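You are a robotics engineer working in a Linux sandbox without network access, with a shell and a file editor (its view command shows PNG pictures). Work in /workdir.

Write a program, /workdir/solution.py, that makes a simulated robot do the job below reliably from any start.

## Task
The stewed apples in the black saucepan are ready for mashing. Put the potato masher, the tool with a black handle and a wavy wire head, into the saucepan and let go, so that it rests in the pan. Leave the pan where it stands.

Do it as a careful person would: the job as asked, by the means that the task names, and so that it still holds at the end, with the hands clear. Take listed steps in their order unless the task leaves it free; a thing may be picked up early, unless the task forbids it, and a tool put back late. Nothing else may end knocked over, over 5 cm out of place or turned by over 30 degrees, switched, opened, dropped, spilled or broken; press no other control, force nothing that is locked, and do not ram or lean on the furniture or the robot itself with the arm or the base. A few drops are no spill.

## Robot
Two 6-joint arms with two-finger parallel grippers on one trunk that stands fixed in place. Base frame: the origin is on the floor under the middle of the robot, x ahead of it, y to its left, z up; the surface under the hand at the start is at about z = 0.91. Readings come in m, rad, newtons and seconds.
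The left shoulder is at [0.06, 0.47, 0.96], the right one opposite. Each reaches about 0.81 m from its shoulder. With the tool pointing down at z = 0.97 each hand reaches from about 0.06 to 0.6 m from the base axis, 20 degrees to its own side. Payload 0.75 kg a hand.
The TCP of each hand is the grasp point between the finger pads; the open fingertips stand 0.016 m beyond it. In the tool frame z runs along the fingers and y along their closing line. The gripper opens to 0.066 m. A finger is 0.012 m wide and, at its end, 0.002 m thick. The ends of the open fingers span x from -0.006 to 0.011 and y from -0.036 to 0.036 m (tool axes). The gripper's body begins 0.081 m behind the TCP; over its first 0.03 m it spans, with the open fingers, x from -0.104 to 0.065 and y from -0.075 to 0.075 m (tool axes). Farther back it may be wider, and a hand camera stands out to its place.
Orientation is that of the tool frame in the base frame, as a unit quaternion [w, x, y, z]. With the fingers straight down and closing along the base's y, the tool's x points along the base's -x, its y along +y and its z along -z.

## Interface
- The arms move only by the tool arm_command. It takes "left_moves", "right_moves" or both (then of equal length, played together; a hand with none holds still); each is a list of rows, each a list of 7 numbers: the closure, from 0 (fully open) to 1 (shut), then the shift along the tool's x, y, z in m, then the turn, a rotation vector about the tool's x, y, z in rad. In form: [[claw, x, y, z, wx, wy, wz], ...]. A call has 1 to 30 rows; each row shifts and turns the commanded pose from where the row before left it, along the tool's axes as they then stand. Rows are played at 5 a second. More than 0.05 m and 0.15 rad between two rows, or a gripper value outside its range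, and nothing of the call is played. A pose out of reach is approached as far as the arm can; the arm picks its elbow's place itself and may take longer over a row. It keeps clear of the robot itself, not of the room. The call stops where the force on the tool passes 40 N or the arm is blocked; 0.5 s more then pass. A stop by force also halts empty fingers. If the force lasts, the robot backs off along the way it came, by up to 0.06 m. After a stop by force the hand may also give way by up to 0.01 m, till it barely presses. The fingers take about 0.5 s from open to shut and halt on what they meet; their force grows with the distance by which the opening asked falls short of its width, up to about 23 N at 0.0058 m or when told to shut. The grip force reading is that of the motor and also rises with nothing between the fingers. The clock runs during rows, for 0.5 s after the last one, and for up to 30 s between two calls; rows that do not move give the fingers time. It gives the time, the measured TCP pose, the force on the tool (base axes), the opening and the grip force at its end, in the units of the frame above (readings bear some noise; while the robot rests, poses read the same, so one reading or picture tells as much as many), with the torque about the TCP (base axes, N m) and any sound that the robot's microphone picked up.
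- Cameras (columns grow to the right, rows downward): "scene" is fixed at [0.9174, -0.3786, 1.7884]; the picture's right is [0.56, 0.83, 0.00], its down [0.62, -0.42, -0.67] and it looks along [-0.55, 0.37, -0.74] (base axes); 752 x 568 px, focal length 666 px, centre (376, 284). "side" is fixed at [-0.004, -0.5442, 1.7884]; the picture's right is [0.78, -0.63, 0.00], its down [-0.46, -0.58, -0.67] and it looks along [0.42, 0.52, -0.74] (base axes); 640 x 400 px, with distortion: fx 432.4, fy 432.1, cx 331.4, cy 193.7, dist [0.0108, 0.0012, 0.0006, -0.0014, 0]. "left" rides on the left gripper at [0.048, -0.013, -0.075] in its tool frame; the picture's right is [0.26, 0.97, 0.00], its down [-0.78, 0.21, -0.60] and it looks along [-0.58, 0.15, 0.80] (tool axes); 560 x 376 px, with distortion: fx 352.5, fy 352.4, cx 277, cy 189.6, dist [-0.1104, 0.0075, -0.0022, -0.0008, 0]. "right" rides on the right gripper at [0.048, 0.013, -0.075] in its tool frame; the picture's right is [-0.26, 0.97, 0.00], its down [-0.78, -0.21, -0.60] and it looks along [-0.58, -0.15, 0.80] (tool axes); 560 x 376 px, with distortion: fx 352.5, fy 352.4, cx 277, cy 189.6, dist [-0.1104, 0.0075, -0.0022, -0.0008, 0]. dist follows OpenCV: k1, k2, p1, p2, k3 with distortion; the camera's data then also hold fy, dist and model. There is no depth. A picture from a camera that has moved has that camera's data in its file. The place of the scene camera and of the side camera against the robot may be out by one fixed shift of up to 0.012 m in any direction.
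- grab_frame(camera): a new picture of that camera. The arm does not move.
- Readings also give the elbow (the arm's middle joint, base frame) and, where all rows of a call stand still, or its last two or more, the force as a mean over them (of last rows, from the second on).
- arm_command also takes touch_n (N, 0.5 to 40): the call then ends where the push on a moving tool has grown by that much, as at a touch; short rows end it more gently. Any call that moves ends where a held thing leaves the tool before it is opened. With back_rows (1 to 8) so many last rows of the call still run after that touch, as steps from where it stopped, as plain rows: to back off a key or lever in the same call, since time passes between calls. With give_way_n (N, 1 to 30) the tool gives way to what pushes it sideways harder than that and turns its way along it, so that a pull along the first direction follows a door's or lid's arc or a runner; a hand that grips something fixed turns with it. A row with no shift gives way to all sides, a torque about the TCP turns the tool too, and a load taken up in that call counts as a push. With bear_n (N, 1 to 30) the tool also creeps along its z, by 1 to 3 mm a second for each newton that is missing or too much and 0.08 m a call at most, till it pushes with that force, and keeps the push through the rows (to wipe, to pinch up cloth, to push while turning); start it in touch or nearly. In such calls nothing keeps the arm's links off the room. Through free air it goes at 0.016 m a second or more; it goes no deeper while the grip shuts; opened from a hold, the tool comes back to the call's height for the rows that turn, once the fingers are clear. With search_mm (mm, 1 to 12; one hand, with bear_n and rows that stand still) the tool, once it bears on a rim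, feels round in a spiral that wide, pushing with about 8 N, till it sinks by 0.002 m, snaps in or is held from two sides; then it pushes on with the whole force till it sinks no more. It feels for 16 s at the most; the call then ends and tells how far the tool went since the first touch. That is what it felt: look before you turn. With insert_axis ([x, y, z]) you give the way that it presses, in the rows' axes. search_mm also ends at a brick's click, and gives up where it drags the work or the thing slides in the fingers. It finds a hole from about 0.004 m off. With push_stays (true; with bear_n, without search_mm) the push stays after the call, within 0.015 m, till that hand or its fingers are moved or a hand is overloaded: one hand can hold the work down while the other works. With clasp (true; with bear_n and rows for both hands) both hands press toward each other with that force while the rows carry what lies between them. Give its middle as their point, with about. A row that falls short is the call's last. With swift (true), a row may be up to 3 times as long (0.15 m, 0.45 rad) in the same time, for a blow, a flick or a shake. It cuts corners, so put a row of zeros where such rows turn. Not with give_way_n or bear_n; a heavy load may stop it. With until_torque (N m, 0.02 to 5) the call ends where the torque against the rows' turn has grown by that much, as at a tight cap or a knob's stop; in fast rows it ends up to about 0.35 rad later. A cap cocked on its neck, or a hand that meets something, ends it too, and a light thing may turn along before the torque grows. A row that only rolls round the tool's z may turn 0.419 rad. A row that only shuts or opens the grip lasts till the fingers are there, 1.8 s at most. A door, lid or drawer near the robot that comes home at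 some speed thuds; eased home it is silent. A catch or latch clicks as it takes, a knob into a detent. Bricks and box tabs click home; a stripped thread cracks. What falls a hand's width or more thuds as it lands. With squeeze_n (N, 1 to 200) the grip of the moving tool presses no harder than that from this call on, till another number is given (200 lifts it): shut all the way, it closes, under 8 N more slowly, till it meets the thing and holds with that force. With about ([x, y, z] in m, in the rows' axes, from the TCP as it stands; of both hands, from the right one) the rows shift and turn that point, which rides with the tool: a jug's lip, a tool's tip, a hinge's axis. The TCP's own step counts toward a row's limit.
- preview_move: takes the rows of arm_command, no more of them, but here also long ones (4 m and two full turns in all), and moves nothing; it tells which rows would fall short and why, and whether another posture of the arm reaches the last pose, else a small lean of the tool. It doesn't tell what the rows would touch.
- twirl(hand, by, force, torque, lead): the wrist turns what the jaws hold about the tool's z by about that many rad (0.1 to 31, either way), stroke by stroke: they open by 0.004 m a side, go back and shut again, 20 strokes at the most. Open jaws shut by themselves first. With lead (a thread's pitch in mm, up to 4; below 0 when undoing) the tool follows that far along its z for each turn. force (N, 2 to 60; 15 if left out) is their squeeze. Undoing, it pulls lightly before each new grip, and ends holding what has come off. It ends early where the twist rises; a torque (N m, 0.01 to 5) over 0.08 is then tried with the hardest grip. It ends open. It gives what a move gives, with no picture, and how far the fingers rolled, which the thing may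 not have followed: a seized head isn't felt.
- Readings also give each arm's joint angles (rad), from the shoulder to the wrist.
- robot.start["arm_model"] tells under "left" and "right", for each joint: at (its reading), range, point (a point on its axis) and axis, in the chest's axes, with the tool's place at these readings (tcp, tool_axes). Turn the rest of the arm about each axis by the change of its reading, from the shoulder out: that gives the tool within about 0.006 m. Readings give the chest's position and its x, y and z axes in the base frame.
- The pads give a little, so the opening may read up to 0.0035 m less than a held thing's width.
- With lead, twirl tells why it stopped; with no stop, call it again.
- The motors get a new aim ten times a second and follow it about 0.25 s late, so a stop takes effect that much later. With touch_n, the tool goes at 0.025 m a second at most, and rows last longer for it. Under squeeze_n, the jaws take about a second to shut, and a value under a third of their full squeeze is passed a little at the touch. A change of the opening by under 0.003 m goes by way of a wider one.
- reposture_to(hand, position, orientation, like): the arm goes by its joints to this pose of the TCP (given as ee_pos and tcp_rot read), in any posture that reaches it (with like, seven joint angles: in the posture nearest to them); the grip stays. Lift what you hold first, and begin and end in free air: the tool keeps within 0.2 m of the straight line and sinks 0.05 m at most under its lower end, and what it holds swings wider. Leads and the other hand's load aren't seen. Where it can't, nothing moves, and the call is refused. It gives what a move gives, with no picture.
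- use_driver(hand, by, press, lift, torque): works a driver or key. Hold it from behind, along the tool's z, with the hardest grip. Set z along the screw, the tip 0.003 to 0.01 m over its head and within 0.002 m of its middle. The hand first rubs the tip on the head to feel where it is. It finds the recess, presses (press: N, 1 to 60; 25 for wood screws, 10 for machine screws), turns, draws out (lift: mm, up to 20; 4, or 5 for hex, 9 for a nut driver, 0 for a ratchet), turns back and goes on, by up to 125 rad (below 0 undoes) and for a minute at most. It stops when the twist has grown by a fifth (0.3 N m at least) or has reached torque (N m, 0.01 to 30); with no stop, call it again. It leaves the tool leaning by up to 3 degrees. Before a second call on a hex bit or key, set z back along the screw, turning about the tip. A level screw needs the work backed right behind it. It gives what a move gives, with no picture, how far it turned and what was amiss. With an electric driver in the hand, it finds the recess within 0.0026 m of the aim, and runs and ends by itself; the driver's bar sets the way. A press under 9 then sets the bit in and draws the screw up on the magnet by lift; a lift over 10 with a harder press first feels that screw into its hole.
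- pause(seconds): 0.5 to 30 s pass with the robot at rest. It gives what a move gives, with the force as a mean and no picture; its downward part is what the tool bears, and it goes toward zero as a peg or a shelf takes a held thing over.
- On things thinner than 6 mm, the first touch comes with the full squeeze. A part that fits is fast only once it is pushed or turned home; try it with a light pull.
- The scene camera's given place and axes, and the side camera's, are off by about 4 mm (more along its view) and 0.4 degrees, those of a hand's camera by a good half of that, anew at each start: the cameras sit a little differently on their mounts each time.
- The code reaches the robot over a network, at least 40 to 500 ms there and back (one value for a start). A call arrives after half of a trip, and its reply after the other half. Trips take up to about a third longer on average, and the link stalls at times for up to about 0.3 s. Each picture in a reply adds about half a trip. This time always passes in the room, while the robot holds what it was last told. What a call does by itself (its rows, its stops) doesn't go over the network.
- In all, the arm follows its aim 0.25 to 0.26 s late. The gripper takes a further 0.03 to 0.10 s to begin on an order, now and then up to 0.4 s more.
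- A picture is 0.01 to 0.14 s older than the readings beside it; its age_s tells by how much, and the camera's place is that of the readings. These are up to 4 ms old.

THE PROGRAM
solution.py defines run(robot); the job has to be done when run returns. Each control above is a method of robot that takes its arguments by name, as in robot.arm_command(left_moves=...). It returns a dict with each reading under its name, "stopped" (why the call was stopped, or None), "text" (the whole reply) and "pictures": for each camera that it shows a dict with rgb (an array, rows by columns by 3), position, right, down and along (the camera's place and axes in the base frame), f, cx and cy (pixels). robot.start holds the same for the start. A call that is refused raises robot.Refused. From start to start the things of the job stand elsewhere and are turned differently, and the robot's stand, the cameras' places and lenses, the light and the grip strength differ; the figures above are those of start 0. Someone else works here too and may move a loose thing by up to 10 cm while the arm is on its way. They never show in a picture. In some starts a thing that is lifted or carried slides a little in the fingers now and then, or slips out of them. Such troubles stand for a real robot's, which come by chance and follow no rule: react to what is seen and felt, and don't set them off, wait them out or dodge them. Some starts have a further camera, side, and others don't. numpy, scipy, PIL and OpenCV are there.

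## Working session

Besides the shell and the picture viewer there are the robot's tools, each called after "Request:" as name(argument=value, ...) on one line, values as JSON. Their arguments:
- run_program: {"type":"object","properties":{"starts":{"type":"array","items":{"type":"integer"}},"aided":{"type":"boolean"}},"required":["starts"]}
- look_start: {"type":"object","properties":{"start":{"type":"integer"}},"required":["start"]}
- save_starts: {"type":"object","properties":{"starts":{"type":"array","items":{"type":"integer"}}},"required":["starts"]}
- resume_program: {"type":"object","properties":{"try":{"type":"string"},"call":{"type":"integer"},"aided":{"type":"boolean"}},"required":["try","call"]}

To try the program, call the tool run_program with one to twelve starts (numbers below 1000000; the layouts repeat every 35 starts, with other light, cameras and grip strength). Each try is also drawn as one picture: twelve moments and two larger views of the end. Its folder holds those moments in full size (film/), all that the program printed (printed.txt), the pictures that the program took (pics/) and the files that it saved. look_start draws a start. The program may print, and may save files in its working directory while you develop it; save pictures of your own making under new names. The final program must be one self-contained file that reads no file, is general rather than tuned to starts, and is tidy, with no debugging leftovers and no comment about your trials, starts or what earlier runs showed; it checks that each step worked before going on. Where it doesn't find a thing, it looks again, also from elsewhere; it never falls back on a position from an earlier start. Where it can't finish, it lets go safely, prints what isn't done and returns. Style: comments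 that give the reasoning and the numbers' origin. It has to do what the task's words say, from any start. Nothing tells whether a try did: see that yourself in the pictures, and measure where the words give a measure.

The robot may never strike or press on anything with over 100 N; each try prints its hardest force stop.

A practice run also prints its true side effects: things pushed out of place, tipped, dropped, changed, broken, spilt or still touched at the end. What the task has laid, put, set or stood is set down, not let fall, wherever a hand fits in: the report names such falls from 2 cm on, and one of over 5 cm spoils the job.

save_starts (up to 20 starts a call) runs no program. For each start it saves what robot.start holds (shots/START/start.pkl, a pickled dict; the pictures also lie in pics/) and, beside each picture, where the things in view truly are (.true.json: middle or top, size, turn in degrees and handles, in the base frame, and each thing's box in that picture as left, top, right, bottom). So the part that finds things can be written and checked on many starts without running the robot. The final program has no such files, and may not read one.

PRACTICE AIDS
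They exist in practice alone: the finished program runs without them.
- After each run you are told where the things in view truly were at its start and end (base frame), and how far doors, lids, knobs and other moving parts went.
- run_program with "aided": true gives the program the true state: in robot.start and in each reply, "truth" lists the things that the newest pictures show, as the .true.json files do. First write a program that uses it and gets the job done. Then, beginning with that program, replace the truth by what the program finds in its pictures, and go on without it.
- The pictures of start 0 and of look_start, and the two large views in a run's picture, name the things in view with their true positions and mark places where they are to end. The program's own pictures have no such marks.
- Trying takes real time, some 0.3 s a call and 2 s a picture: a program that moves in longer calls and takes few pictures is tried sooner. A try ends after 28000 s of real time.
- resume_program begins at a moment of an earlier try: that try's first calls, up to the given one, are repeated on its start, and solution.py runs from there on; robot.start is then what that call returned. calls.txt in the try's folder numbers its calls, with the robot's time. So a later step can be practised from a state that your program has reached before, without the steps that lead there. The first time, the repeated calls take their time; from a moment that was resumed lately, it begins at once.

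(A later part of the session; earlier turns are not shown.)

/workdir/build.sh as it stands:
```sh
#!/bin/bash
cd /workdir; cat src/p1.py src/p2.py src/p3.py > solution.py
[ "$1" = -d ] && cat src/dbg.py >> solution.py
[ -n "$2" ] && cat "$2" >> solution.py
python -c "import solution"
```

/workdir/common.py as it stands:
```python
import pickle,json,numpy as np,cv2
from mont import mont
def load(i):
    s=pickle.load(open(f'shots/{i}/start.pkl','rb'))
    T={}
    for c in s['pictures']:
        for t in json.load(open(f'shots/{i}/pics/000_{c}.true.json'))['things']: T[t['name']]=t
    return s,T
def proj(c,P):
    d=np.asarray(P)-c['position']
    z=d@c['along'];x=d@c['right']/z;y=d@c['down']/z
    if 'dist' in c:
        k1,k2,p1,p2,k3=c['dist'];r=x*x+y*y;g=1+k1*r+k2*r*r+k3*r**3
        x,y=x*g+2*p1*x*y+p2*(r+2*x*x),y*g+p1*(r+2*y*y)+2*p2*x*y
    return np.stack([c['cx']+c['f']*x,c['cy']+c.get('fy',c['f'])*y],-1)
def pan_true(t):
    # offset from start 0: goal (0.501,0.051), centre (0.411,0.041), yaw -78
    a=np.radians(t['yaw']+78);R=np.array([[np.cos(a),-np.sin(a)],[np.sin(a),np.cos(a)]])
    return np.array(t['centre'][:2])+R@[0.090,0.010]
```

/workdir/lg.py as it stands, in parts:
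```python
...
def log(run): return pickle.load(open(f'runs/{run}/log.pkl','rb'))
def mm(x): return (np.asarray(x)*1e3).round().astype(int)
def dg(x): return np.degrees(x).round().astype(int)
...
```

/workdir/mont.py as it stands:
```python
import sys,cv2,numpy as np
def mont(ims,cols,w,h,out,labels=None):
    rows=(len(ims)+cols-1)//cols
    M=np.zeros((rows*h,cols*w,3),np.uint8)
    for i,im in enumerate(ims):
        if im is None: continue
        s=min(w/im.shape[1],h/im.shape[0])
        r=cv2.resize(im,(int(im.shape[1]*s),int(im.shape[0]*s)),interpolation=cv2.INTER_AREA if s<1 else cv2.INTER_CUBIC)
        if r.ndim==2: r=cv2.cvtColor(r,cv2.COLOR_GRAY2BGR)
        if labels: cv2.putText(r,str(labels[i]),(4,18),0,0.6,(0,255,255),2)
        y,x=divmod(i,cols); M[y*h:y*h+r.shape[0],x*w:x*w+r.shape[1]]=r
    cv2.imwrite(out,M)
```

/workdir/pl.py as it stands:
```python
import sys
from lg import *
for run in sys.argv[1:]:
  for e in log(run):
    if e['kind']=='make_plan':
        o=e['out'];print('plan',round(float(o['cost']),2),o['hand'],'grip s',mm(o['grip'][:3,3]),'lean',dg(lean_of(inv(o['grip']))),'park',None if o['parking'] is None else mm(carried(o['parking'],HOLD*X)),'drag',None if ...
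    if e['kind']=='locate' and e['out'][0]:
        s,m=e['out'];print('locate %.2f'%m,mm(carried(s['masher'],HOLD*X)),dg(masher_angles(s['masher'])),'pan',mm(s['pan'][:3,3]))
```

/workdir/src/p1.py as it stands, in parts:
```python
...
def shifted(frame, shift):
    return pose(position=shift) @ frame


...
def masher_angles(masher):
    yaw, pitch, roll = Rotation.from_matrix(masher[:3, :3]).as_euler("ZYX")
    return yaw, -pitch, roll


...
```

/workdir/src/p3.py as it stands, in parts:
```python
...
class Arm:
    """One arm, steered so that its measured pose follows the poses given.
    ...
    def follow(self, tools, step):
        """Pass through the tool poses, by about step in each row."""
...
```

Request:
resume_program(try="028_start7420", call=19)

```text
start 7420: the program ran to its end; ended at 323 s after 80 calls; force stops 1, the hardest at 40 N; side effects: none; picture: runs/032_start7420/film.png
truly, at the start (base frame, m): potato masher middle [0.414, -0.253, 0.939], turned 98.0 degrees; saucepan middle [0.411, 0.041, 0.981], turned -78.0 degrees; lid middle [0.6, 0.58, 1.002], turned 90.0 degrees; honey jar middle [0.6, 0.58, 0.958], turned 90.0 degrees; back right burner knob middle [0.617, -0.515, 0.926], turned to 0.0 degrees (shut 0.0, open 245.0); blender plug middle [0.63, 0.347, 0.978], turned 0.0 degrees; front right burner knob middle [0.617, -0.415, 0.926], turned to 230.0 degrees (shut 0.0, open 245.0)
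truly, at the end (base frame, m): potato masher middle [0.469, 0.037, 1.007], turned -73.0 degrees; saucepan middle [0.411, 0.041, 0.981], turned -78.0 degrees; lid middle [0.6, 0.58, 1.002], turned 90.0 degrees; honey jar middle [0.6, 0.58, 0.958], turned 90.0 degrees; blender plug middle [0.63, 0.347, 0.978], turned 0.0 degrees; back right burner knob middle [0.617, -0.515, 0.926], turned to 0.0 degrees (shut 0.0, open 245.0); front right burner knob middle [0.617, -0.415, 0.926], turned to 230.0 degrees (shut 0.0, open 245.0)
truly, parts that move: back right burner knob turns from 0 (shut) to 245 (open) degrees: 0 at the start, 0 to 0 on the way, 0 at the end; front right burner knob turns from 0 (shut) to 245 (open) degrees: 230 at the start, 230 to 230 on the way, 230 at the end; blender rotor turns from 0 (shut) to 360 (open) degrees: 0 at the start, 0 to 0 on the way, 0 at the end; blender button slides from 0 (shut) to 3 (open) mm: -0 at the start, -0 to -0 on the way, -0 at the end
Trying again: the masher slipped out of the fingers
Done: the masher rests in the saucepan.
```

```bash
cd /workdir && ./build.sh && md5sum solution.py && python pl.py 032_start7420 | head -16; python lg.py 032_start7420 -p | grep -n -B1 -A1 "stopped" | cut -c1-230; diff sol_027.py solution.py
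```

```text
1077b112d920d25d782061b006e18946  solution.py
locate 0.50 [650  14 936] [-108   -7   65] pan [ 501   60 1024]
plan 9.6 right grip s [240   0   0] lean 30 park None drag [ 610 -142  925]
locate 0.52 [636 -68 934] [-113   -6   47] pan [ 501   60 1024]
plan 4.7 right grip s [158   0   0] lean 30 park None drag None
locate 0.52 [654 -56 934] [-113   -7   44] pan [ 501   60 1023]
plan 3.04 right grip s [225   0   0] lean 30 park None drag [ 615 -154  926]
locate 0.53 [631 -75 935] [-112   -7   47] pan [ 501   60 1023]
plan 3.6 right grip s [158   0   0] lean 30 park None drag None
locate 0.73 [ 442   40 1029] [-164   21    1] pan [ 502   60 1023]
16-30 step/take/lift r [647 -71 976] err [ -2   5 -18] [0 2 0] lag [  2 -42  13  -1 -11   0] F [29. 18.  2.] w 27 
17:32 step/put_in/travel r [ 403   -8 1165] err [ 230  -61 -107] [-42 -80  38] lag [ 2 14 -6 15  0 -5] F [-11.  -7.   1.] w 0 stopped in row 6 (right hand): the held thing left the tool; the comma
18-34 recover/let_go r [ 612  -90 1082] err [-1  2  3] [ 0 -1  0] lag [ -4 -36 -10  11   8  -3] F [26. 17.  7.] w 40 
923,925c923,926
<     at_end = unrolled(scene.masher) @ shifted(GRIPS, (0.225 - HOLD) * X)
<     tools = np.concatenate([at_head, at_end])
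<     costs = (np.r_[0.3 + 0.5 * askew + (short / 0.008) ** 3, GRIP_COSTS]
---
>     # The handle is thickest at 0.225; behind that, the fingers slide off sooner.
>     at_end = [unrolled(scene.masher) @ shifted(GRIPS, (x - HOLD) * X) for x in (0.225, 0.24)]
>     tools = np.concatenate([at_head, *at_end])
>     costs = (np.r_[0.3 + 0.5 * askew + (short / 0.008) ** 3, GRIP_COSTS, GRIP_COSTS + 1]
930c931
<     bearing, length, dip = grid(radians(np.arange(0, 360, 10)), np.arange(0.08, 0.3, 0.04),
---
>     bearing, length, dip = grid(radians(np.arange(0, 360, 10)), np.arange(0.04, 0.3, 0.04),
936a938,941
>     # The head tows what it hooks for the rest of the way. The map is blind
>     # within 0.05 of the masher, so a thing that comes that near may be hooked.
>     hooked = scene.bare_round(carried(scene.masher, WIRE)).min() < 0.05
>     towed = 0
941a947,949
>         hooked |= scene.bare_round(head + share * ways[:, None]).min(-1) < 0.02
>         towed += hooked * length / 4
>     totals += (towed / 0.05) ** 2       # nothing may end over 0.05 out of place
1121c1129,1131
<     counter = carried(masher, HOLD * X)[2] - (LYING_HEIGHT - COUNTER)
---
>     # The counter's height as this hand finds it follows from the masher's.
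>     place = grip[0, 3] * X
>     counter = COUNTER + carried(masher, place)[2] - carried(lying_pose(0, 0, 0), place)[2]
1321c1331,1332
<         self.sight_masher(arm, [0.014, 0.014, 0.006, 0.2, 0.06, 0.07], 0.4)
---
>         # From here other things match by under 0.2, and the masher by twice that.
>         self.sight_masher(arm, [0.014, 0.014, 0.006, 0.2, 0.06, 0.07], 0.3)
1327c1338
<         self.sight_masher(arm, [0.005, 0.005, 0.004, 0.08, 0.03, 0.03], 0.3)
---
>         self.sight_masher(arm, [0.005, 0.005, 0.004, 0.08, 0.03, 0.03], 0.2)
1361c1372,1373
<         self.close_on(arm, plan.grip, FULL_OPENING)
---
>         at_handle = plan.grip[0, 3] > HOLD
>         self.close_on(arm, plan.grip, GRASP_OPENING if at_handle else FULL_OPENING)
```

View /workdir/runs/032_start7420/film.png

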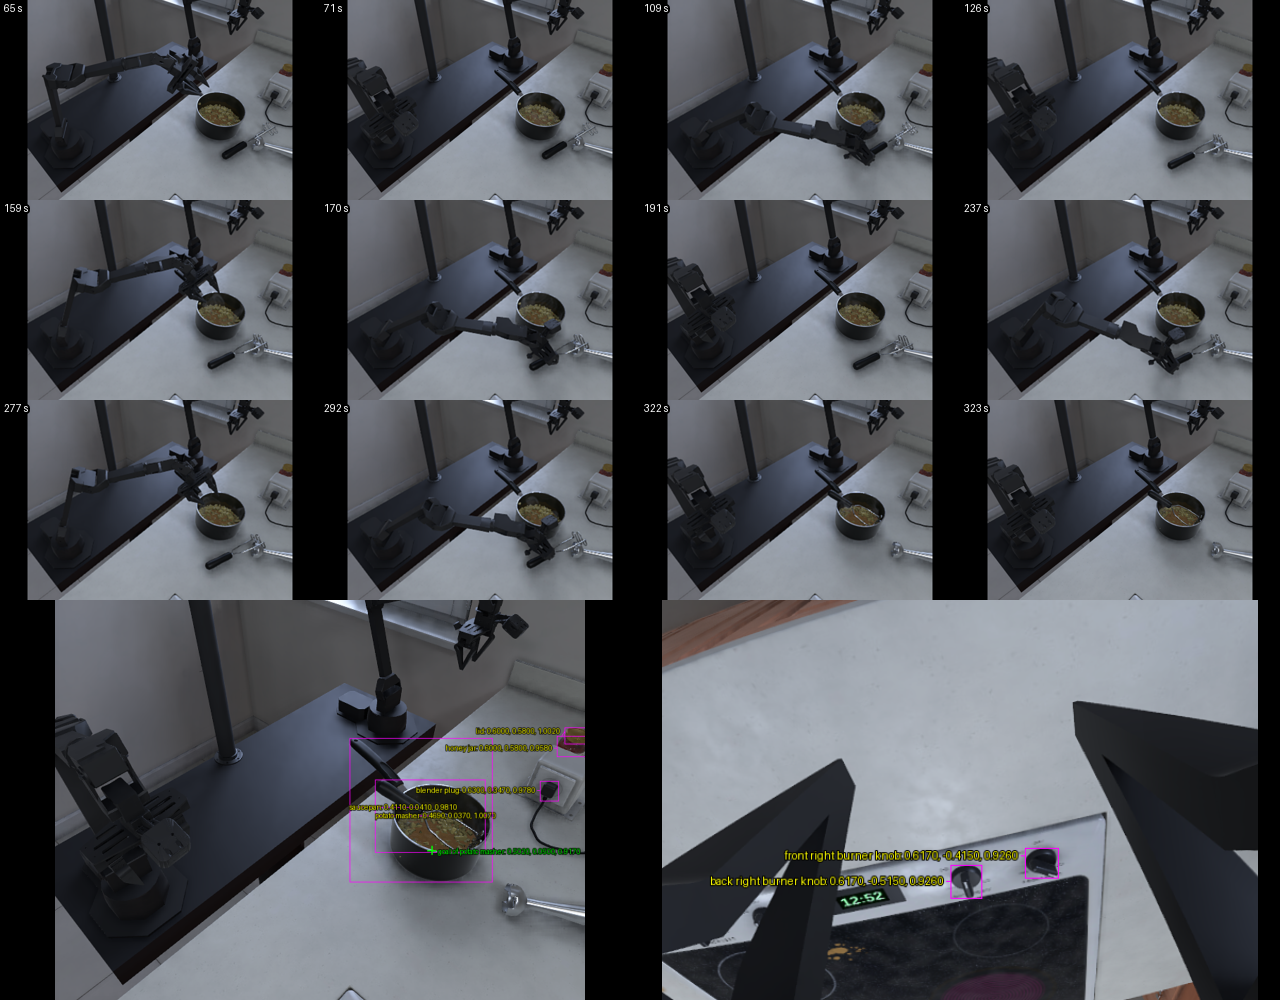

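Request:
run_program(starts=[10500,10537,10574,10610,10646,10683,10720,10759,10796,10833,10870,10917])

```text
start 10500: the program ran to its end; ended at 146 s after 53 calls; force stops 0; side effects: none; picture: runs/033_start10500/film.png
truly, at the start (base frame, m): potato masher middle [0.414, -0.253, 0.939], turned 98.0 degrees; saucepan middle [0.411, 0.041, 0.981], turned -78.0 degrees; lid middle [0.6, 0.58, 1.002], turned 90.0 degrees; honey jar middle [0.6, 0.58, 0.958], turned 90.0 degrees; back right burner knob middle [0.617, -0.515, 0.926], turned to 0.0 degrees (shut 0.0, open 245.0); blender plug middle [0.63, 0.347, 0.978], turned 0.0 degrees; front right burner knob middle [0.617, -0.415, 0.926], turned to 230.0 degrees (shut 0.0, open 245.0)
truly, at the end (base frame, m): potato masher middle [0.507, 0.02, 1.016], turned -157.0 degrees; saucepan middle [0.411, 0.041, 0.981], turned -77.0 degrees; lid middle [0.6, 0.58, 1.002], turned 90.0 degrees; honey jar middle [0.6, 0.58, 0.958], turned 90.0 degrees; blender plug middle [0.63, 0.347, 0.978], turned 0.0 degrees; back right burner knob middle [0.617, -0.515, 0.926], turned to 0.0 degrees (shut 0.0, open 245.0); front right burner knob middle [0.617, -0.415, 0.926], turned to 230.0 degrees (shut 0.0, open 245.0)
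truly, parts that move: back right burner knob turns from 0 (shut) to 245 (open) degrees: 0 at the start, 0 to 0 on the way, 0 at the end; front right burner knob turns from 0 (shut) to 245 (open) degrees: 230 at the start, 230 to 230 on the way, 230 at the end; blender rotor turns from 0 (shut) to 360 (open) degrees: 0 at the start, 0 to 0 on the way, 0 at the end
Trying again: the masher slipped out of the fingers
Done: the masher rests in the saucepan.

start 10537: the program ran to its end; ended at 179 s after 61 calls; force stops 0; side effects: none; picture: runs/033_start10537/film.png
truly, at the start (base frame, m): potato masher middle [0.593, -0.186, 0.939], turned 65.0 degrees; saucepan middle [0.468, 0.067, 0.981], turned -84.0 degrees; lid middle [0.65, 0.63, 1.002], turned 90.0 degrees; blender plug middle [0.68, 0.397, 0.978], turned 0.0 degrees; back right burner knob middle [0.667, -0.465, 0.926], turned to 0.0 degrees (shut 0.0, open 245.0); honey jar middle [0.65, 0.63, 0.958], turned 90.0 degrees; front right burner knob middle [0.667, -0.365, 0.926], turned to 230.0 degrees (shut 0.0, open 245.0)
truly, at the end (base frame, m): potato masher middle [0.579, 0.042, 1.019], turned -176.0 degrees; saucepan middle [0.468, 0.067, 0.981], turned -83.0 degrees; lid middle [0.65, 0.63, 1.002], turned 90.0 degrees; blender plug middle [0.68, 0.397, 0.978], turned 0.0 degrees; honey jar middle [0.65, 0.63, 0.958], turned 90.0 degrees; back right burner knob middle [0.667, -0.465, 0.926], turned to 0.0 degrees (shut 0.0, open 245.0)
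truly, parts that move: back right burner knob turns from 0 (shut) to 245 (open) degrees: 0 at the start, 0 to 0 on the way, 0 at the end; front right burner knob turns from 0 (shut) to 245 (open) degrees: 230 at the start, 230 to 230 on the way, 230 at the end; blender rotor turns from 0 (shut) to 360 (open) degrees: 0 at the start, 0 to 0 on the way, 0 at the end
Done: the masher rests in the saucepan.

start 10574: the program ran to its end; ended at 137 s after 51 calls; force stops 0; side effects: none; picture: runs/033_start10574/film.png
truly, at the start (base frame, m): potato masher middle [0.565, -0.127, 0.939], turned -114.0 degrees; saucepan middle [0.59, 0.1, 0.981], turned 90.0 degrees; blender plug middle [0.63, 0.447, 0.978], turned 0.0 degrees; lid middle [0.6, 0.68, 1.002], turned 90.0 degrees; back right burner knob middle [0.617, -0.415, 0.926], turned to 0.0 degrees (shut 0.0, open 245.0); honey jar middle [0.6, 0.68, 0.958], turned 90.0 degrees; front right burner knob middle [0.617, -0.315, 0.926], turned to 230.0 degrees (shut 0.0, open 245.0)
truly, at the end (base frame, m): potato masher middle [0.482, 0.137, 1.016], turned 30.0 degrees; saucepan middle [0.59, 0.1, 0.981], turned 90.0 degrees; blender plug middle [0.63, 0.447, 0.978], turned 0.0 degrees; lid middle [0.6, 0.68, 1.002], turned 90.0 degrees; back right burner knob middle [0.617, -0.415, 0.926], turned to 0.0 degrees (shut 0.0, open 245.0); honey jar middle [0.6, 0.68, 0.958], turned 90.0 degrees; front right burner knob middle [0.617, -0.315, 0.926], turned to 230.0 degrees (shut 0.0, open 245.0)
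truly, parts that move: back right burner knob turns from 0 (shut) to 245 (open) degrees: 0 at the start, 0 to 0 on the way, 0 at the end; front right burner knob turns from 0 (shut) to 245 (open) degrees: 230 at the start, 230 to 230 on the way, 230 at the end; blender rotor turns from 0 (shut) to 360 (open) degrees: 0 at the start, 0 to 0 on the way, 0 at the end
Done: the masher rests in the saucepan.

start 10610: the program ran to its end; ended at 406 s after 136 calls; force stops 0; side effects: none; picture: runs/033_start10610/film.png
truly, at the start (base frame, m): potato masher middle [0.722, -0.186, 0.941], turned -140.0 degrees; saucepan middle [0.407, 0.115, 0.981], turned -92.0 degrees; lid middle [0.6, 0.63, 1.002], turned 90.0 degrees; blender plug middle [0.63, 0.397, 0.978], turned 0.0 degrees; back right burner knob middle [0.617, -0.465, 0.926], turned to 0.0 degrees (shut 0.0, open 245.0); honey jar middle [0.6, 0.63, 0.958], turned 90.0 degrees; front right burner knob middle [0.617, -0.365, 0.926], turned to 230.0 degrees (shut 0.0, open 245.0)
truly, at the end (base frame, m): potato masher middle [0.497, 0.133, 1.016], turned 5.0 degrees; saucepan middle [0.407, 0.115, 0.981], turned -92.0 degrees; lid middle [0.6, 0.63, 1.002], turned 90.0 degrees; blender plug middle [0.63, 0.397, 0.978], turned 0.0 degrees; honey jar middle [0.6, 0.63, 0.958], turned 90.0 degrees; back right burner knob middle [0.617, -0.465, 0.926], turned to 0.0 degrees (shut 0.0, open 245.0); front right burner knob middle [0.617, -0.365, 0.926], turned to 230.0 degrees (shut 0.0, open 245.0)
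truly, parts that move: back right burner knob turns from 0 (shut) to 245 (open) degrees: 0 at the start, 0 to 0 on the way, 0 at the end; front right burner knob turns from 0 (shut) to 245 (open) degrees: 230 at the start, 230 to 230 on the way, 230 at the end; blender rotor turns from 0 (shut) to 360 (open) degrees: 0 at the start, 0 to 0 on the way, 0 at the end
Trying again: the masher slipped out of the fingers
Done: the masher rests in the saucepan.

start 10646: the program ran to its end; ended at 201 s after 70 calls; force stops 0; side effects: none; picture: runs/033_start10646/film.png
truly, at the start (base frame, m): potato masher middle [0.412, -0.117, 0.939], turned 81.0 degrees; saucepan middle [0.405, 0.093, 0.981], turned -87.0 degrees; blender plug middle [0.63, 0.447, 0.978], turned 0.0 degrees; lid middle [0.6, 0.68, 1.002], turned 90.0 degrees; back right burner knob middle [0.617, -0.415, 0.926], turned to 0.0 degrees (shut 0.0, open 245.0); honey jar middle [0.6, 0.68, 0.958], turned 90.0 degrees; front right burner knob middle [0.617, -0.315, 0.926], turned to 230.0 degrees (shut 0.0, open 245.0)
truly, at the end (base frame, m): potato masher middle [0.489, 0.118, 1.016], turned 8.0 degrees; saucepan middle [0.405, 0.093, 0.981], turned -87.0 degrees; blender plug middle [0.63, 0.447, 0.978], turned 0.0 degrees; lid middle [0.6, 0.68, 1.002], turned 90.0 degrees; back right burner knob middle [0.617, -0.415, 0.926], turned to 0.0 degrees (shut 0.0, open 245.0); honey jar middle [0.6, 0.68, 0.958], turned 90.0 degrees; front right burner knob middle [0.617, -0.315, 0.926], turned to 230.0 degrees (shut 0.0, open 245.0)
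truly, parts that move: back right burner knob turns from 0 (shut) to 245 (open) degrees: 0 at the start, 0 to 0 on the way, 0 at the end; front right burner knob turns from 0 (shut) to 245 (open) degrees: 230 at the start, 230 to 230 on the way, 230 at the end; blender rotor turns from 0 (shut) to 360 (open) degrees: 0 at the start, 0 to 0 on the way, 0 at the end
Trying again: the masher slipped out of the fingers
Done: the masher rests in the saucepan.

start 10683: the program ran to its end; ended at 81 s after 31 calls; force stops 0; side effects: none; picture: runs/033_start10683/film.png
truly, at the start (base frame, m): potato masher middle [0.418, -0.238, 0.939], turned 145.0 degrees; saucepan middle [0.404, 0.051, 0.981], turned -85.0 degrees; lid middle [0.6, 0.58, 1.002], turned 90.0 degrees; honey jar middle [0.6, 0.58, 0.958], turned 90.0 degrees; blender plug middle [0.63, 0.347, 0.978], turned 0.0 degrees; back right burner knob middle [0.617, -0.515, 0.926], turned to 0.0 degrees (shut 0.0, open 245.0); front right burner knob middle [0.617, -0.415, 0.926], turned to 230.0 degrees (shut 0.0, open 245.0)
truly, at the end (base frame, m): potato masher middle [0.503, 0.015, 1.015], turned -132.0 degrees; saucepan middle [0.404, 0.051, 0.981], turned -85.0 degrees; lid middle [0.6, 0.58, 1.002], turned 90.0 degrees; honey jar middle [0.6, 0.58, 0.958], turned 90.0 degrees; blender plug middle [0.63, 0.347, 0.978], turned 0.0 degrees; back right burner knob middle [0.617, -0.515, 0.926], turned to 0.0 degrees (shut 0.0, open 245.0); front right burner knob middle [0.617, -0.415, 0.926], turned to 230.0 degrees (shut 0.0, open 245.0)
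truly, parts that move: back right burner knob turns from 0 (shut) to 245 (open) degrees: 0 at the start, 0 to 0 on the way, 0 at the end; front right burner knob turns from 0 (shut) to 245 (open) degrees: 230 at the start, 230 to 230 on the way, 230 at the end; blender rotor turns from 0 (shut) to 360 (open) degrees: 0 at the start, 0 to 0 on the way, 0 at the end
Done: the masher rests in the saucepan.

start 10720: the program ran to its end; ended at 141 s after 50 calls; force stops 0; side effects: none; picture: runs/033_start10720/film.png
truly, at the start (base frame, m): potato masher middle [0.529, -0.134, 0.939], turned -94.0 degrees; saucepan middle [0.397, 0.182, 0.981], turned -173.0 degrees; blender plug middle [0.63, 0.447, 0.978], turned 0.0 degrees; back right burner knob middle [0.617, -0.415, 0.926], turned to 0.0 degrees (shut 0.0, open 245.0); lid middle [0.6, 0.68, 1.002], turned 90.0 degrees; front right burner knob middle [0.617, -0.315, 0.926], turned to 230.0 degrees (shut 0.0, open 245.0); honey jar middle [0.6, 0.68, 0.958], turned 90.0 degrees
truly, at the end (base frame, m): potato masher middle [0.409, 0.057, 1.017], turned -143.0 degrees; saucepan middle [0.397, 0.182, 0.981], turned -173.0 degrees; blender plug middle [0.63, 0.447, 0.978], turned 0.0 degrees; lid middle [0.6, 0.68, 1.002], turned 90.0 degrees; back right burner knob middle [0.617, -0.415, 0.926], turned to 0.0 degrees (shut 0.0, open 245.0); honey jar middle [0.6, 0.68, 0.958], turned 90.0 degrees; front right burner knob middle [0.617, -0.315, 0.926], turned to 230.0 degrees (shut 0.0, open 245.0)
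truly, parts that move: back right burner knob turns from 0 (shut) to 245 (open) degrees: 0 at the start, 0 to 0 on the way, 0 at the end; front right burner knob turns from 0 (shut) to 245 (open) degrees: 230 at the start, 230 to 230 on the way, 230 at the end; oven knob turns from 0 (shut) to 245 (open) degrees: 0 at the start, 0 to 0 on the way, 0 at the end; blender rotor turns from 0 (shut) to 360 (open) degrees: 0 at the start, 0 to 0 on the way, 0 at the end
Done: the masher rests in the saucepan.

start 10759: the program ran to its end; ended at 92 s after 31 calls; force stops 0; side effects: none; picture: runs/033_start10759/film.png
truly, at the start (base frame, m): potato masher middle [0.384, -0.294, 0.939], turned 124.0 degrees; saucepan middle [0.417, 0.075, 0.981], turned -107.0 degrees; lid middle [0.6, 0.58, 1.002], turned 90.0 degrees; honey jar middle [0.6, 0.58, 0.958], turned 90.0 degrees; back right burner knob middle [0.617, -0.515, 0.926], turned to 0.0 degrees (shut 0.0, open 245.0); front right burner knob middle [0.617, -0.415, 0.926], turned to 230.0 degrees (shut 0.0, open 245.0); blender plug middle [0.63, 0.347, 0.978], turned 0.0 degrees
truly, at the end (base frame, m): potato masher middle [0.511, 0.007, 1.015], turned -139.0 degrees; saucepan middle [0.417, 0.075, 0.981], turned -107.0 degrees; lid middle [0.6, 0.58, 1.002], turned 90.0 degrees; honey jar middle [0.6, 0.58, 0.958], turned 90.0 degrees; blender plug middle [0.63, 0.347, 0.978], turned 0.0 degrees; back right burner knob middle [0.617, -0.515, 0.926], turned to 0.0 degrees (shut 0.0, open 245.0); front right burner knob middle [0.617, -0.415, 0.926], turned to 230.0 degrees (shut 0.0, open 245.0)
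truly, parts that move: back right burner knob turns from 0 (shut) to 245 (open) degrees: 0 at the start, 0 to 0 on the way, 0 at the end; front right burner knob turns from 0 (shut) to 245 (open) degrees: 230 at the start, 230 to 230 on the way, 230 at the end; blender rotor turns from 0 (shut) to 360 (open) degrees: 0 at the start, 0 to 0 on the way, 0 at the end
Done: the masher rests in the saucepan.

start 10796: the program ran to its end; ended at 163 s after 51 calls; force stops 0; side effects: none; picture: runs/033_start10796/film.png
truly, at the start (base frame, m): potato masher middle [0.627, -0.212, 0.939], turned -85.0 degrees; saucepan middle [0.409, 0.19, 0.981], turned -138.0 degrees; lid middle [0.6, 0.63, 1.002], turned 90.0 degrees; blender plug middle [0.63, 0.397, 0.978], turned 0.0 degrees; back right burner knob middle [0.617, -0.465, 0.926], turned to 0.0 degrees (shut 0.0, open 245.0); honey jar middle [0.6, 0.63, 0.958], turned 90.0 degrees; front right burner knob middle [0.617, -0.365, 0.926], turned to 230.0 degrees (shut 0.0, open 245.0)
truly, at the end (base frame, m): potato masher middle [0.482, 0.142, 1.018], turned -50.0 degrees; saucepan middle [0.409, 0.19, 0.981], turned -138.0 degrees; lid middle [0.6, 0.63, 1.002], turned 90.0 degrees; blender plug middle [0.63, 0.397, 0.978], turned 0.0 degrees; honey jar middle [0.6, 0.63, 0.958], turned 90.0 degrees; back right burner knob middle [0.617, -0.465, 0.926], turned to 0.0 degrees (shut 0.0, open 245.0); front right burner knob middle [0.617, -0.365, 0.926], turned to 230.0 degrees (shut 0.0, open 245.0)
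truly, parts that move: back right burner knob turns from 0 (shut) to 245 (open) degrees: 0 at the start, 0 to 0 on the way, 0 at the end; front right burner knob turns from 0 (shut) to 245 (open) degrees: 230 at the start, 230 to 230 on the way, 230 at the end; blender rotor turns from 0 (shut) to 360 (open) degrees: 0 at the start, 0 to 0 on the way, 0 at the end
Done: the masher rests in the saucepan.

start 10833: the program ran to its end; ended at 153 s after 54 calls; force stops 0; side effects: none; picture: runs/033_start10833/film.png
truly, at the start (base frame, m): potato masher middle [0.619, -0.183, 0.939], turned -80.0 degrees; saucepan middle [0.309, 0.139, 0.981], turned -82.0 degrees; lid middle [0.6, 0.63, 1.002], turned 90.0 degrees; blender plug middle [0.63, 0.397, 0.978], turned 0.0 degrees; back right burner knob middle [0.617, -0.465, 0.926], turned to 0.0 degrees (shut 0.0, open 245.0); honey jar middle [0.6, 0.63, 0.958], turned 90.0 degrees; front right burner knob middle [0.617, -0.365, 0.926], turned to 230.0 degrees (shut 0.0, open 245.0)
truly, at the end (base frame, m): potato masher middle [0.416, 0.168, 1.016], turned -33.0 degrees; saucepan middle [0.309, 0.139, 0.981], turned -82.0 degrees; lid middle [0.6, 0.63, 1.002], turned 90.0 degrees; blender plug middle [0.63, 0.397, 0.978], turned 0.0 degrees; back right burner knob middle [0.617, -0.465, 0.926], turned to 0.0 degrees (shut 0.0, open 245.0); honey jar middle [0.6, 0.63, 0.958], turned 90.0 degrees; front right burner knob middle [0.617, -0.365, 0.926], turned to 230.0 degrees (shut 0.0, open 245.0)
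truly, parts that move: back right burner knob turns from 0 (shut) to 245 (open) degrees: 0 at the start, 0 to 0 on the way, 0 at the end; front right burner knob turns from 0 (shut) to 245 (open) degrees: 230 at the start, 230 to 230 on the way, 230 at the end; blender rotor turns from 0 (shut) to 360 (open) degrees: 0 at the start, 0 to 0 on the way, 0 at the end
Done: the masher rests in the saucepan.

start 10870: the program ran to its end; ended at 155 s after 52 calls; force stops 0; side effects: none; picture: runs/033_start10870/film.png
truly, at the start (base frame, m): potato masher middle [0.614, -0.168, 0.939], turned -89.0 degrees; saucepan middle [0.399, 0.085, 0.981], turned -92.0 degrees; lid middle [0.6, 0.63, 1.002], turned 90.0 degrees; blender plug middle [0.63, 0.397, 0.978], turned 0.0 degrees; back right burner knob middle [0.617, -0.465, 0.926], turned to 0.0 degrees (shut 0.0, open 245.0); honey jar middle [0.6, 0.63, 0.958], turned 90.0 degrees; front right burner knob middle [0.617, -0.365, 0.926], turned to 230.0 degrees (shut 0.0, open 245.0)
truly, at the end (base frame, m): potato masher middle [0.506, 0.044, 1.014], turned -135.0 degrees; saucepan middle [0.399, 0.085, 0.981], turned -92.0 degrees; lid middle [0.6, 0.63, 1.002], turned 90.0 degrees; blender plug middle [0.63, 0.397, 0.978], turned 0.0 degrees; honey jar middle [0.6, 0.63, 0.958], turned 90.0 degrees; back right burner knob middle [0.617, -0.465, 0.926], turned to 0.0 degrees (shut 0.0, open 245.0); front right burner knob middle [0.617, -0.365, 0.926], turned to 230.0 degrees (shut 0.0, open 245.0)
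truly, parts that move: back right burner knob turns from 0 (shut) to 245 (open) degrees: 0 at the start, 0 to 0 on the way, 0 at the end; front right burner knob turns from 0 (shut) to 245 (open) degrees: 230 at the start, 230 to 230 on the way, 230 at the end; blender rotor turns from 0 (shut) to 360 (open) degrees: 0 at the start, 0 to 0 on the way, 0 at the end
Done: the masher rests in the saucepan.

start 10917: the program ran to its end; ended at 308 s after 89 calls; force stops 0; side effects: front right knob was changed; picture: runs/033_start10917/film.png
truly, at the start (base frame, m): potato masher middle [0.931, -0.211, 0.939], turned -75.0 degrees; saucepan middle [0.455, -0.066, 0.981], turned -66.0 degrees
truly, at the end (base frame, m): potato masher middle [0.546, -0.072, 1.02], turned -147.0 degrees; saucepan middle [0.455, -0.066, 0.981], turned -66.0 degrees
truly, parts that move: front right burner knob turns from 0 (shut) to 245 (open) degrees: 230 at the start, 201.8 to 230 on the way, 220 at the end; back right burner knob turns from 0 (shut) to 245 (open) degrees: 0 at the start, 0 to 0 on the way, 0 at the end; blender rotor turns from 0 (shut) to 360 (open) degrees: 0 at the start, 0 to 0 on the way, 0 at the end; oven knob turns from 0 (shut) to 245 (open) degrees: 0 at the start, 0 to 0 on the way, 0 at the end
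Trying again: the fingers didn't get round the masher
Trying again: the fingers didn't get round the masher
Trying again: the fingers didn't get round the masher
Done: the masher rests in the saucepan.
```

```bash
cd /workdir && cp solution.py sol_033.py && cat runs/033_start10917/calls.txt | head -56 | awk '{printf "%s:%s:%s  ", $1,$2,substr($4,1,1)}'; echo; ls runs/033_start10917/pics | grep png | tr '\n' ' '; ls -d runs/* | awk -F'start' '$2%35==32' ; for d in $(ls -d runs/* | awk -F'start' '$2%35==32'); do echo $d; cat $d/printed.txt | cut -c1-100 | head -5; done
```

```text
1:0.1:g  2:0.4:g  3:36.0:a  4:36.1:g  5:39.4:a  6:39.5:g  7:41.3:a  8:42.4:a  9:43.7:a  10:50.4:a  11:52.0:a  12:52.1:g  13:52.4:g  14:88.3:a  15:88.4:g  16:91.3:a  17:91.4:g  18:93.9:a  19:95.4:a  20:96.6:a  21:103.2:a  22:104.8:a  23:104.9:g  24:105.2:g  25:139.2:a  26:139.3:g  27:142.6:a  28:142.7:g  29:145.5:a  30:146.7:a  31:147.7:a  32:149.6:a  33:155.6:a  34:158.7:a  35:160.3:a  36:164.9:a  37:165.0:g  38:165.3:g  39:198.5:a  40:198.6:g  41:198.9:g  42:199.6:g  43:205.7:a  44:205.9:g  45:208.6:a  46:208.7:g  47:211.5:a  48:212.3:a  49:213.3:a  50:215.8:a  51:217.4:a  52:223.3:a  53:223.4:g  54:223.8:g  55:257.2:a  56:257.3:g  
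000_left.png 000_right.png 000_scene.png 000_side.png 001_scene.png 002_side.png 005_right.png 007_right.png 015_scene.png 016_side.png 019_right.png 021_right.png 029_scene.png 030_side.png 033_right.png 035_right.png 047_scene.png 048_side.png 051_scene.png 052_side.png 053_right.png 055_right.png 057_right.png 066_scene.png 067_side.png 070_scene.png 071_side.png 072_right.png 074_right.png 076_right.png 083_right.png 085_right.png 086_scene.png 087_side.png 089_right.png 093_right.png 097_right.png 102_right.png 104_scene.png 105_side.png runs/013_start32
runs/014_start32
runs/023_start137
runs/024_start172
runs/028_start7312
runs/033_start10917
runs/013_start32
Traceback (most recent call last):
  File "solution.py", line 1332, in run
    _run(_Spy(robot))
    ~~~~^^^^^^^^^^^^^
  File "solution.py", line 1283, in run
runs/014_start32
Trying again: stopped in row 28 (right hand): the held thing left the tool; the commanded pose is no
Done: the masher rests in the saucepan.
runs/023_start137
Trying again: the masher slipped out of the fingers
Done: the masher rests in the saucepan.
runs/024_start172
Trying again: the masher slipped out of the fingers
Trying again: the masher slipped out of the fingers
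Trying again: held like this, the masher can't be set into the pan
Done: the masher rests in the saucepan.
runs/028_start7312
Trying again: stopped in row 13 (right hand): the held thing left the tool; the commanded pose is no
Trying again: the masher is not where it was seen
Done: the masher rests in the saucepan.
runs/033_start10917
Trying again: the fingers didn't get round the masher
Trying again: the fingers didn't get round the masher
Trying again: the fingers didn't get round the masher
Done: the masher rests in the saucepan.
```

View /workdir/runs/033_start10917/film.png

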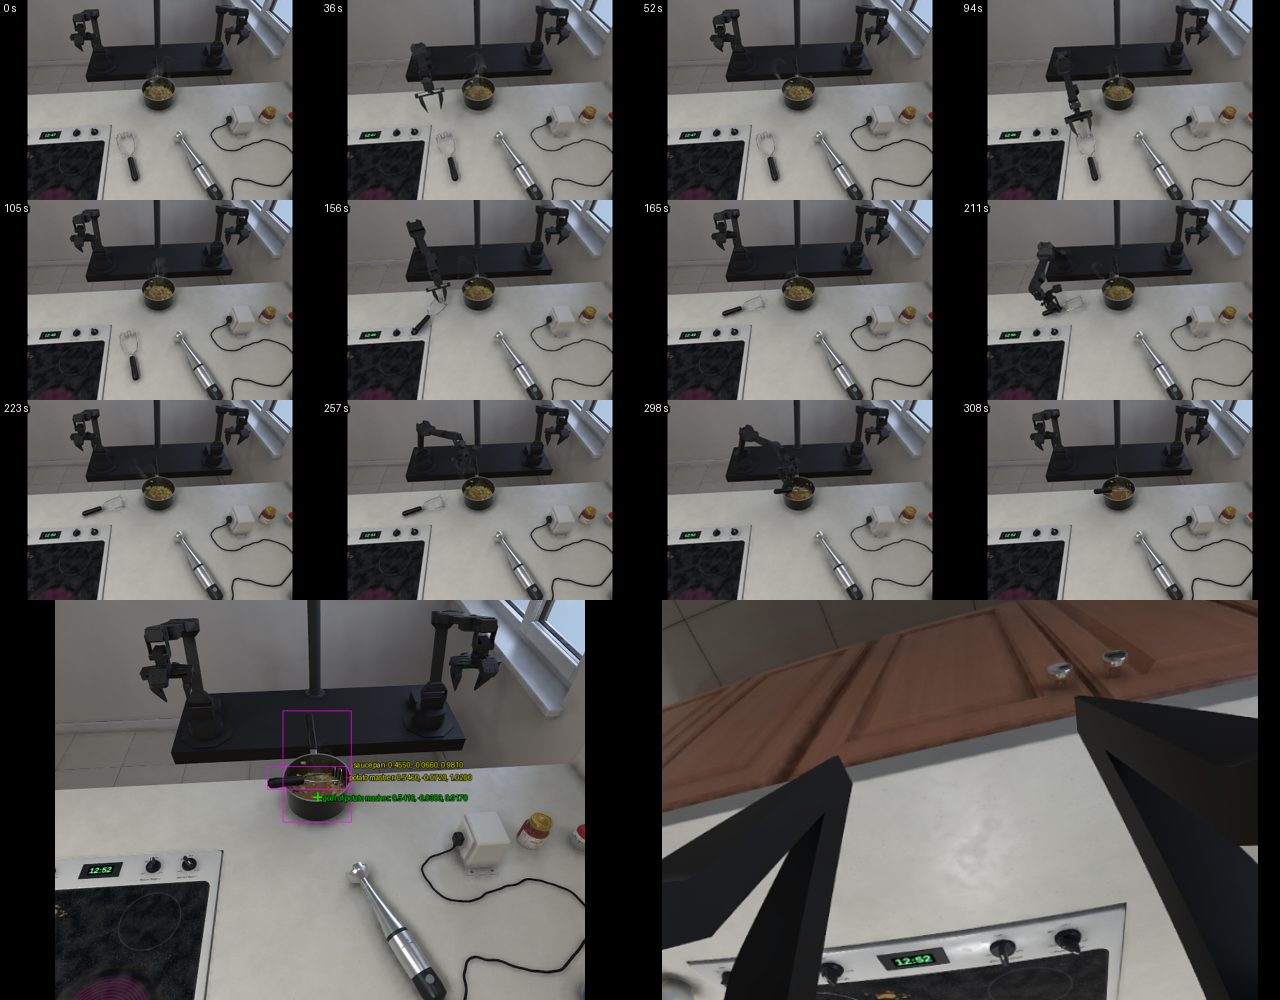

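```bash
cd /workdir && ls runs/033_start10917/film; python - <<'E'
import cv2,glob
from mont import mont
d='runs/033_start10917/'
ims=[cv2.imread(d+f'pics/{n}_scene.png')[300:520,110:380] for n in('001','015','029','047')]
f=sorted(glob.glob(d+'film/*.png'))
ims+=[cv2.imread(f[i])[150:520,60:480] for i in(3,5)]+[cv2.imread(d+f'pics/{n}_right.png') for n in('007','035')]
mont(ims,4,480,380,'v/z.png',['0s','52s','105s','165s','94s','156s','39s','143s'])
E
```

```text
00_0s.png
01_36s.png
02_52s.png
03_94s.png
04_105s.png
05_156s.png
06_165s.png
07_211s.png
08_223s.png
09_257s.png
10_298s.png
11_308s.png
```

View /workdir/v/z.png

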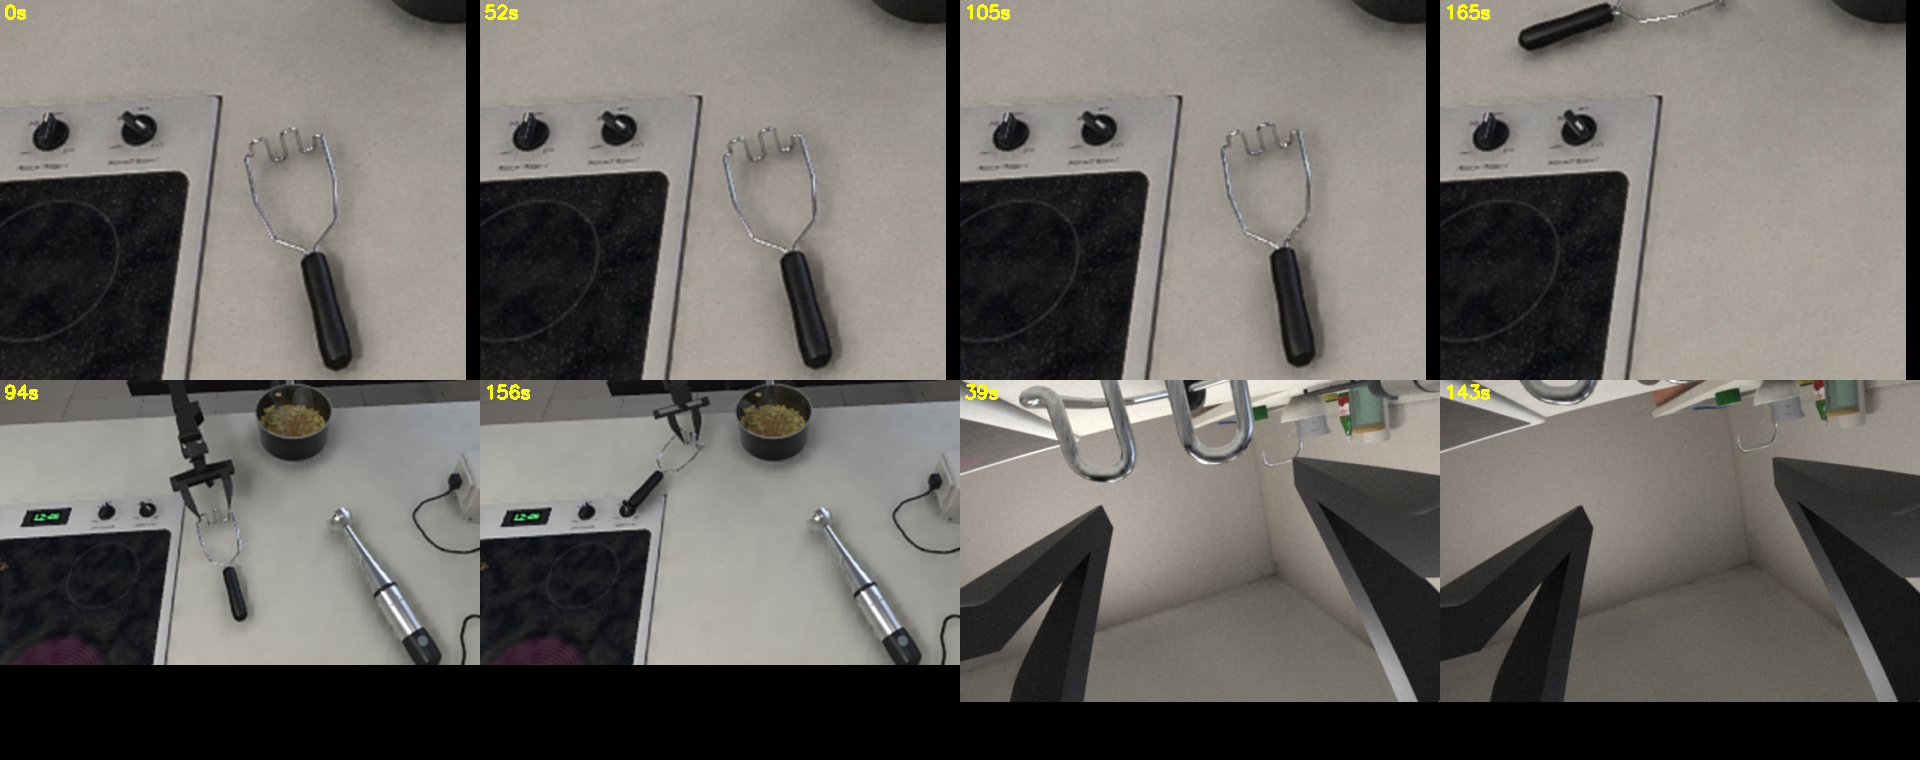

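```bash
cd /workdir && cat > t28.py <<'E'
from lg import *
import glob,sys
for p in sorted(glob.glob('runs/0[123]*/log.pkl')):
    run=p.split('/')[1]
    if int(run[:3])<int(sys.argv[1]): continue
    try:L=log(run)
    except Exception as x: continue
    last=None;pend=None;ws=[];plan=None
    for e in L:
        if e['kind']=='plan_drag' and e['where'].endswith('drag'): plan=e['out'];ws=[];errs=[]
        if e['kind']=='follow' and 'drag/close_on/settle' in e['where'] and plan is not None:
            A=e['after'];g=e['args'][1][-1];errs.append(mm(g[:3,:3].T@(A['tool'][:3,3]-g[:3,3])).tolist())
        if e['kind']=='arm_command' and plan is not None and ('drag/close_on/set_opening' in e['where'] or 'drag/follow' in e['where']):
            ws.append(int(mm(e['reply'][plan['hand']+'_gripper_width'])))
        if e['kind']=='locate' and e['out'] and isinstance(e['out'],list) and e['out'][0]:
            M=e['out'][0]['masher']
            if plan is not None and last is not None:
                g=plan['grip']
                if g[0,3]<.1: print(run,'cost %.1f'%plan['cost'],'s',mm(g[:3,3]),'askew',dg(np.arctan2(g[1,2],g[0,2])),'errs',errs,'w',ws,'moved',mm((M-last)[:2,3]),'swung',dg((masher_angles(M)[0]-masher_angles(last)[0]+np.pi)%(2*np.pi)-np.pi))
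            last=M;plan=None
E
python t28.py 14
```

```text
014_start32 cost 9.0 s [-6 -9 25] askew 2 errs [[7, 2, 1], [0, -1, 0]] w [54, 0] moved [-229  -54] swung -3
014_start5 cost 0.8 s [ 0 -8 24] askew 90 errs [[-1, 0, 0]] w [4, 4, 4] moved [-294  -58] swung 16
020_start64 cost 0.9 s [ 0 -9 24] askew -119 errs [[0, -1, 0]] w [16, 4] moved [  -5 -118] swung -36
020_start74 cost 1.2 s [ 0 -8 24] askew 84 errs [[-2, -1, 3], [6, 1, 3], [2, -1, 0]] w [4, 4] moved [-144 -147] swung -2
021_start94 cost 0.4 s [ 0 -8 24] askew -2 errs [[5, -1, 2], [1, 0, 1]] w [55, 55] moved [-89 -15] swung 3
023_start110 cost 0.8 s [ 0 -9 23] askew 89 errs [[0, 2, 2]] w [4, 4, 4] moved [-305  -65] swung 19
023_start137 cost 8.0 s [-6 -9 25] askew 2 errs [[2, 1, 1]] w [54, 54, 54] moved [-283  -52] swung -3
024_start145 cost 0.7 s [ 0 -8 24] askew 89 errs [[-5, 0, -3], [1, 1, 0]] w [0] moved [ 28 -96] swung 41
024_start145 cost 0.4 s [  0 -10  24] askew 1 errs [[-1, -2, 0]] w [56, 56, 56] moved [-267   96] swung 2
024_start163 cost 0.5 s [ 0 -8 24] askew -71 errs [[0, 1, 1]] w [4, 4] moved [-10 -75] swung 0
024_start172 cost 10.1 s [-6 -9 25] askew 2 errs [[2, 1, -1]] w [53, 52, 52] moved [-289  -55] swung 1
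025_start114 cost 3.3 s [ 2 -3 28] askew -114 errs [[-1, 1, 1]] w [0] moved [ 224 -420] swung 20
025_start114 cost 3.4 s [  1 -15  30] askew -109 errs [[-1, 1, 1]] w [0] moved [ 66 177] swung -179
025_start114 cost 3.2 s [  1 -15  30] askew -109 errs [[-3, 1, -3], [0, 0, 0]] w [0] moved [ 65 174] swung -179
026_start110 cost 0.7 s [ 0 -8 24] askew 90 errs [[-2, 0, 2]] w [4, 4, 4] moved [-295  -48] swung 14
030_start7420 cost inf s [-1  5 31] askew 104 errs [] w [] moved [0 0] swung 0
030_start7420 cost inf s [ 0 21 31] askew 104 errs [] w [] moved [-426   39] swung 11
030_start7420 cost inf s [ 0 21 31] askew 104 errs [] w [] moved [-426   40] swung 11
030_start7420 cost inf s [ 0 21 31] askew 104 errs [] w [] moved [0 0] swung 0
```

```bash
cd /workdir && cat > exp5.py <<'E'

def run(robot):
    arm = Arm(robot, "right"); arm.closure = 1.0
    print("opening", arm.opening, arm.tool[:3, 3].round(3))
    robot.grab_frame(camera="right"); robot.grab_frame(camera="scene")
    start = shifted(arm.tool, 0.012 * Z)
    for k in range(0, 4):
        s = arm.follow([shifted(start, k * np.array([-0.039, -0.007, 0]))], 0.01)
        print(k, arm.opening, arm.tool[:3, 3].round(3), s)
        robot.grab_frame(camera="scene")
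E
./build.sh x exp5.py
```

```text
(no output)
```

Request:
resume_program(try="033_start10917", call=32)

```text
start 10917: the program ran to its end; ended at 156 s after 10 calls; force stops 0; side effects: masher is still touched; picture: runs/034_start10917/film.png
truly, at the start (base frame, m): potato masher middle [0.931, -0.211, 0.939], turned -75.0 degrees; saucepan middle [0.455, -0.066, 0.981], turned -66.0 degrees
truly, at the end (base frame, m): potato masher middle [0.808, -0.22, 0.946], turned -82.0 degrees; saucepan middle [0.455, -0.066, 0.981], turned -66.0 degrees; front right burner knob middle [0.767, -0.415, 0.926], turned to 230.0 degrees (shut 0.0, open 245.0); back right burner knob middle [0.767, -0.515, 0.926], turned to 0.0 degrees (shut 0.0, open 245.0); blender rotor middle [0.843, 0.054, 0.942], turned to 0.0 degrees (shut 0.0, open 360.0)
truly, parts that move: front right burner knob turns from 0 (shut) to 245 (open) degrees: 230 at the start, 230 to 230 on the way, 230 at the end; back right burner knob turns from 0 (shut) to 245 (open) degrees: 0 at the start, 0 to 0 on the way, 0 at the end; blender rotor turns from 0 (shut) to 360 (open) degrees: 0 at the start, 0 to 0 on the way, 0 at the end
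opening 0.0532 [ 0.807 -0.233  0.959]
0 0.0532 [ 0.806 -0.233  0.962] None
1 0.0532 [ 0.768 -0.242  0.964] None
2 0.0529 [ 0.729 -0.248  0.974] None
3 0.0529 [ 0.69  -0.253  0.973] None
```

```bash
cd /workdir && ./build.sh && md5sum solution.py sol_033.py && ls runs/034_start10917/pics | grep png | tr '\n' ' ' && python - <<'E'
import cv2,glob
from mont import mont
d='runs/034_start10917/'
sc=sorted(glob.glob(d+'pics/*scene.png'));r=sorted(glob.glob(d+'pics/*right.png'))
ims=[cv2.imread(r[-1]),cv2.imread(sc[-5])[250:450,170:370],cv2.imread(sc[-1])[200:400,170:370],cv2.imread('runs/033_start10917/film/05_156s.png')[130:370,130:370]]
mont(ims,4,480,400,'v/z.png',['pinch','pinch','after 0.12','original, 156 s'])
E
```

```text
1077b112d920d25d782061b006e18946  solution.py
1077b112d920d25d782061b006e18946  sol_033.py
042_right.png 043_scene.png 045_scene.png 047_scene.png 049_scene.png 051_scene.png 
```

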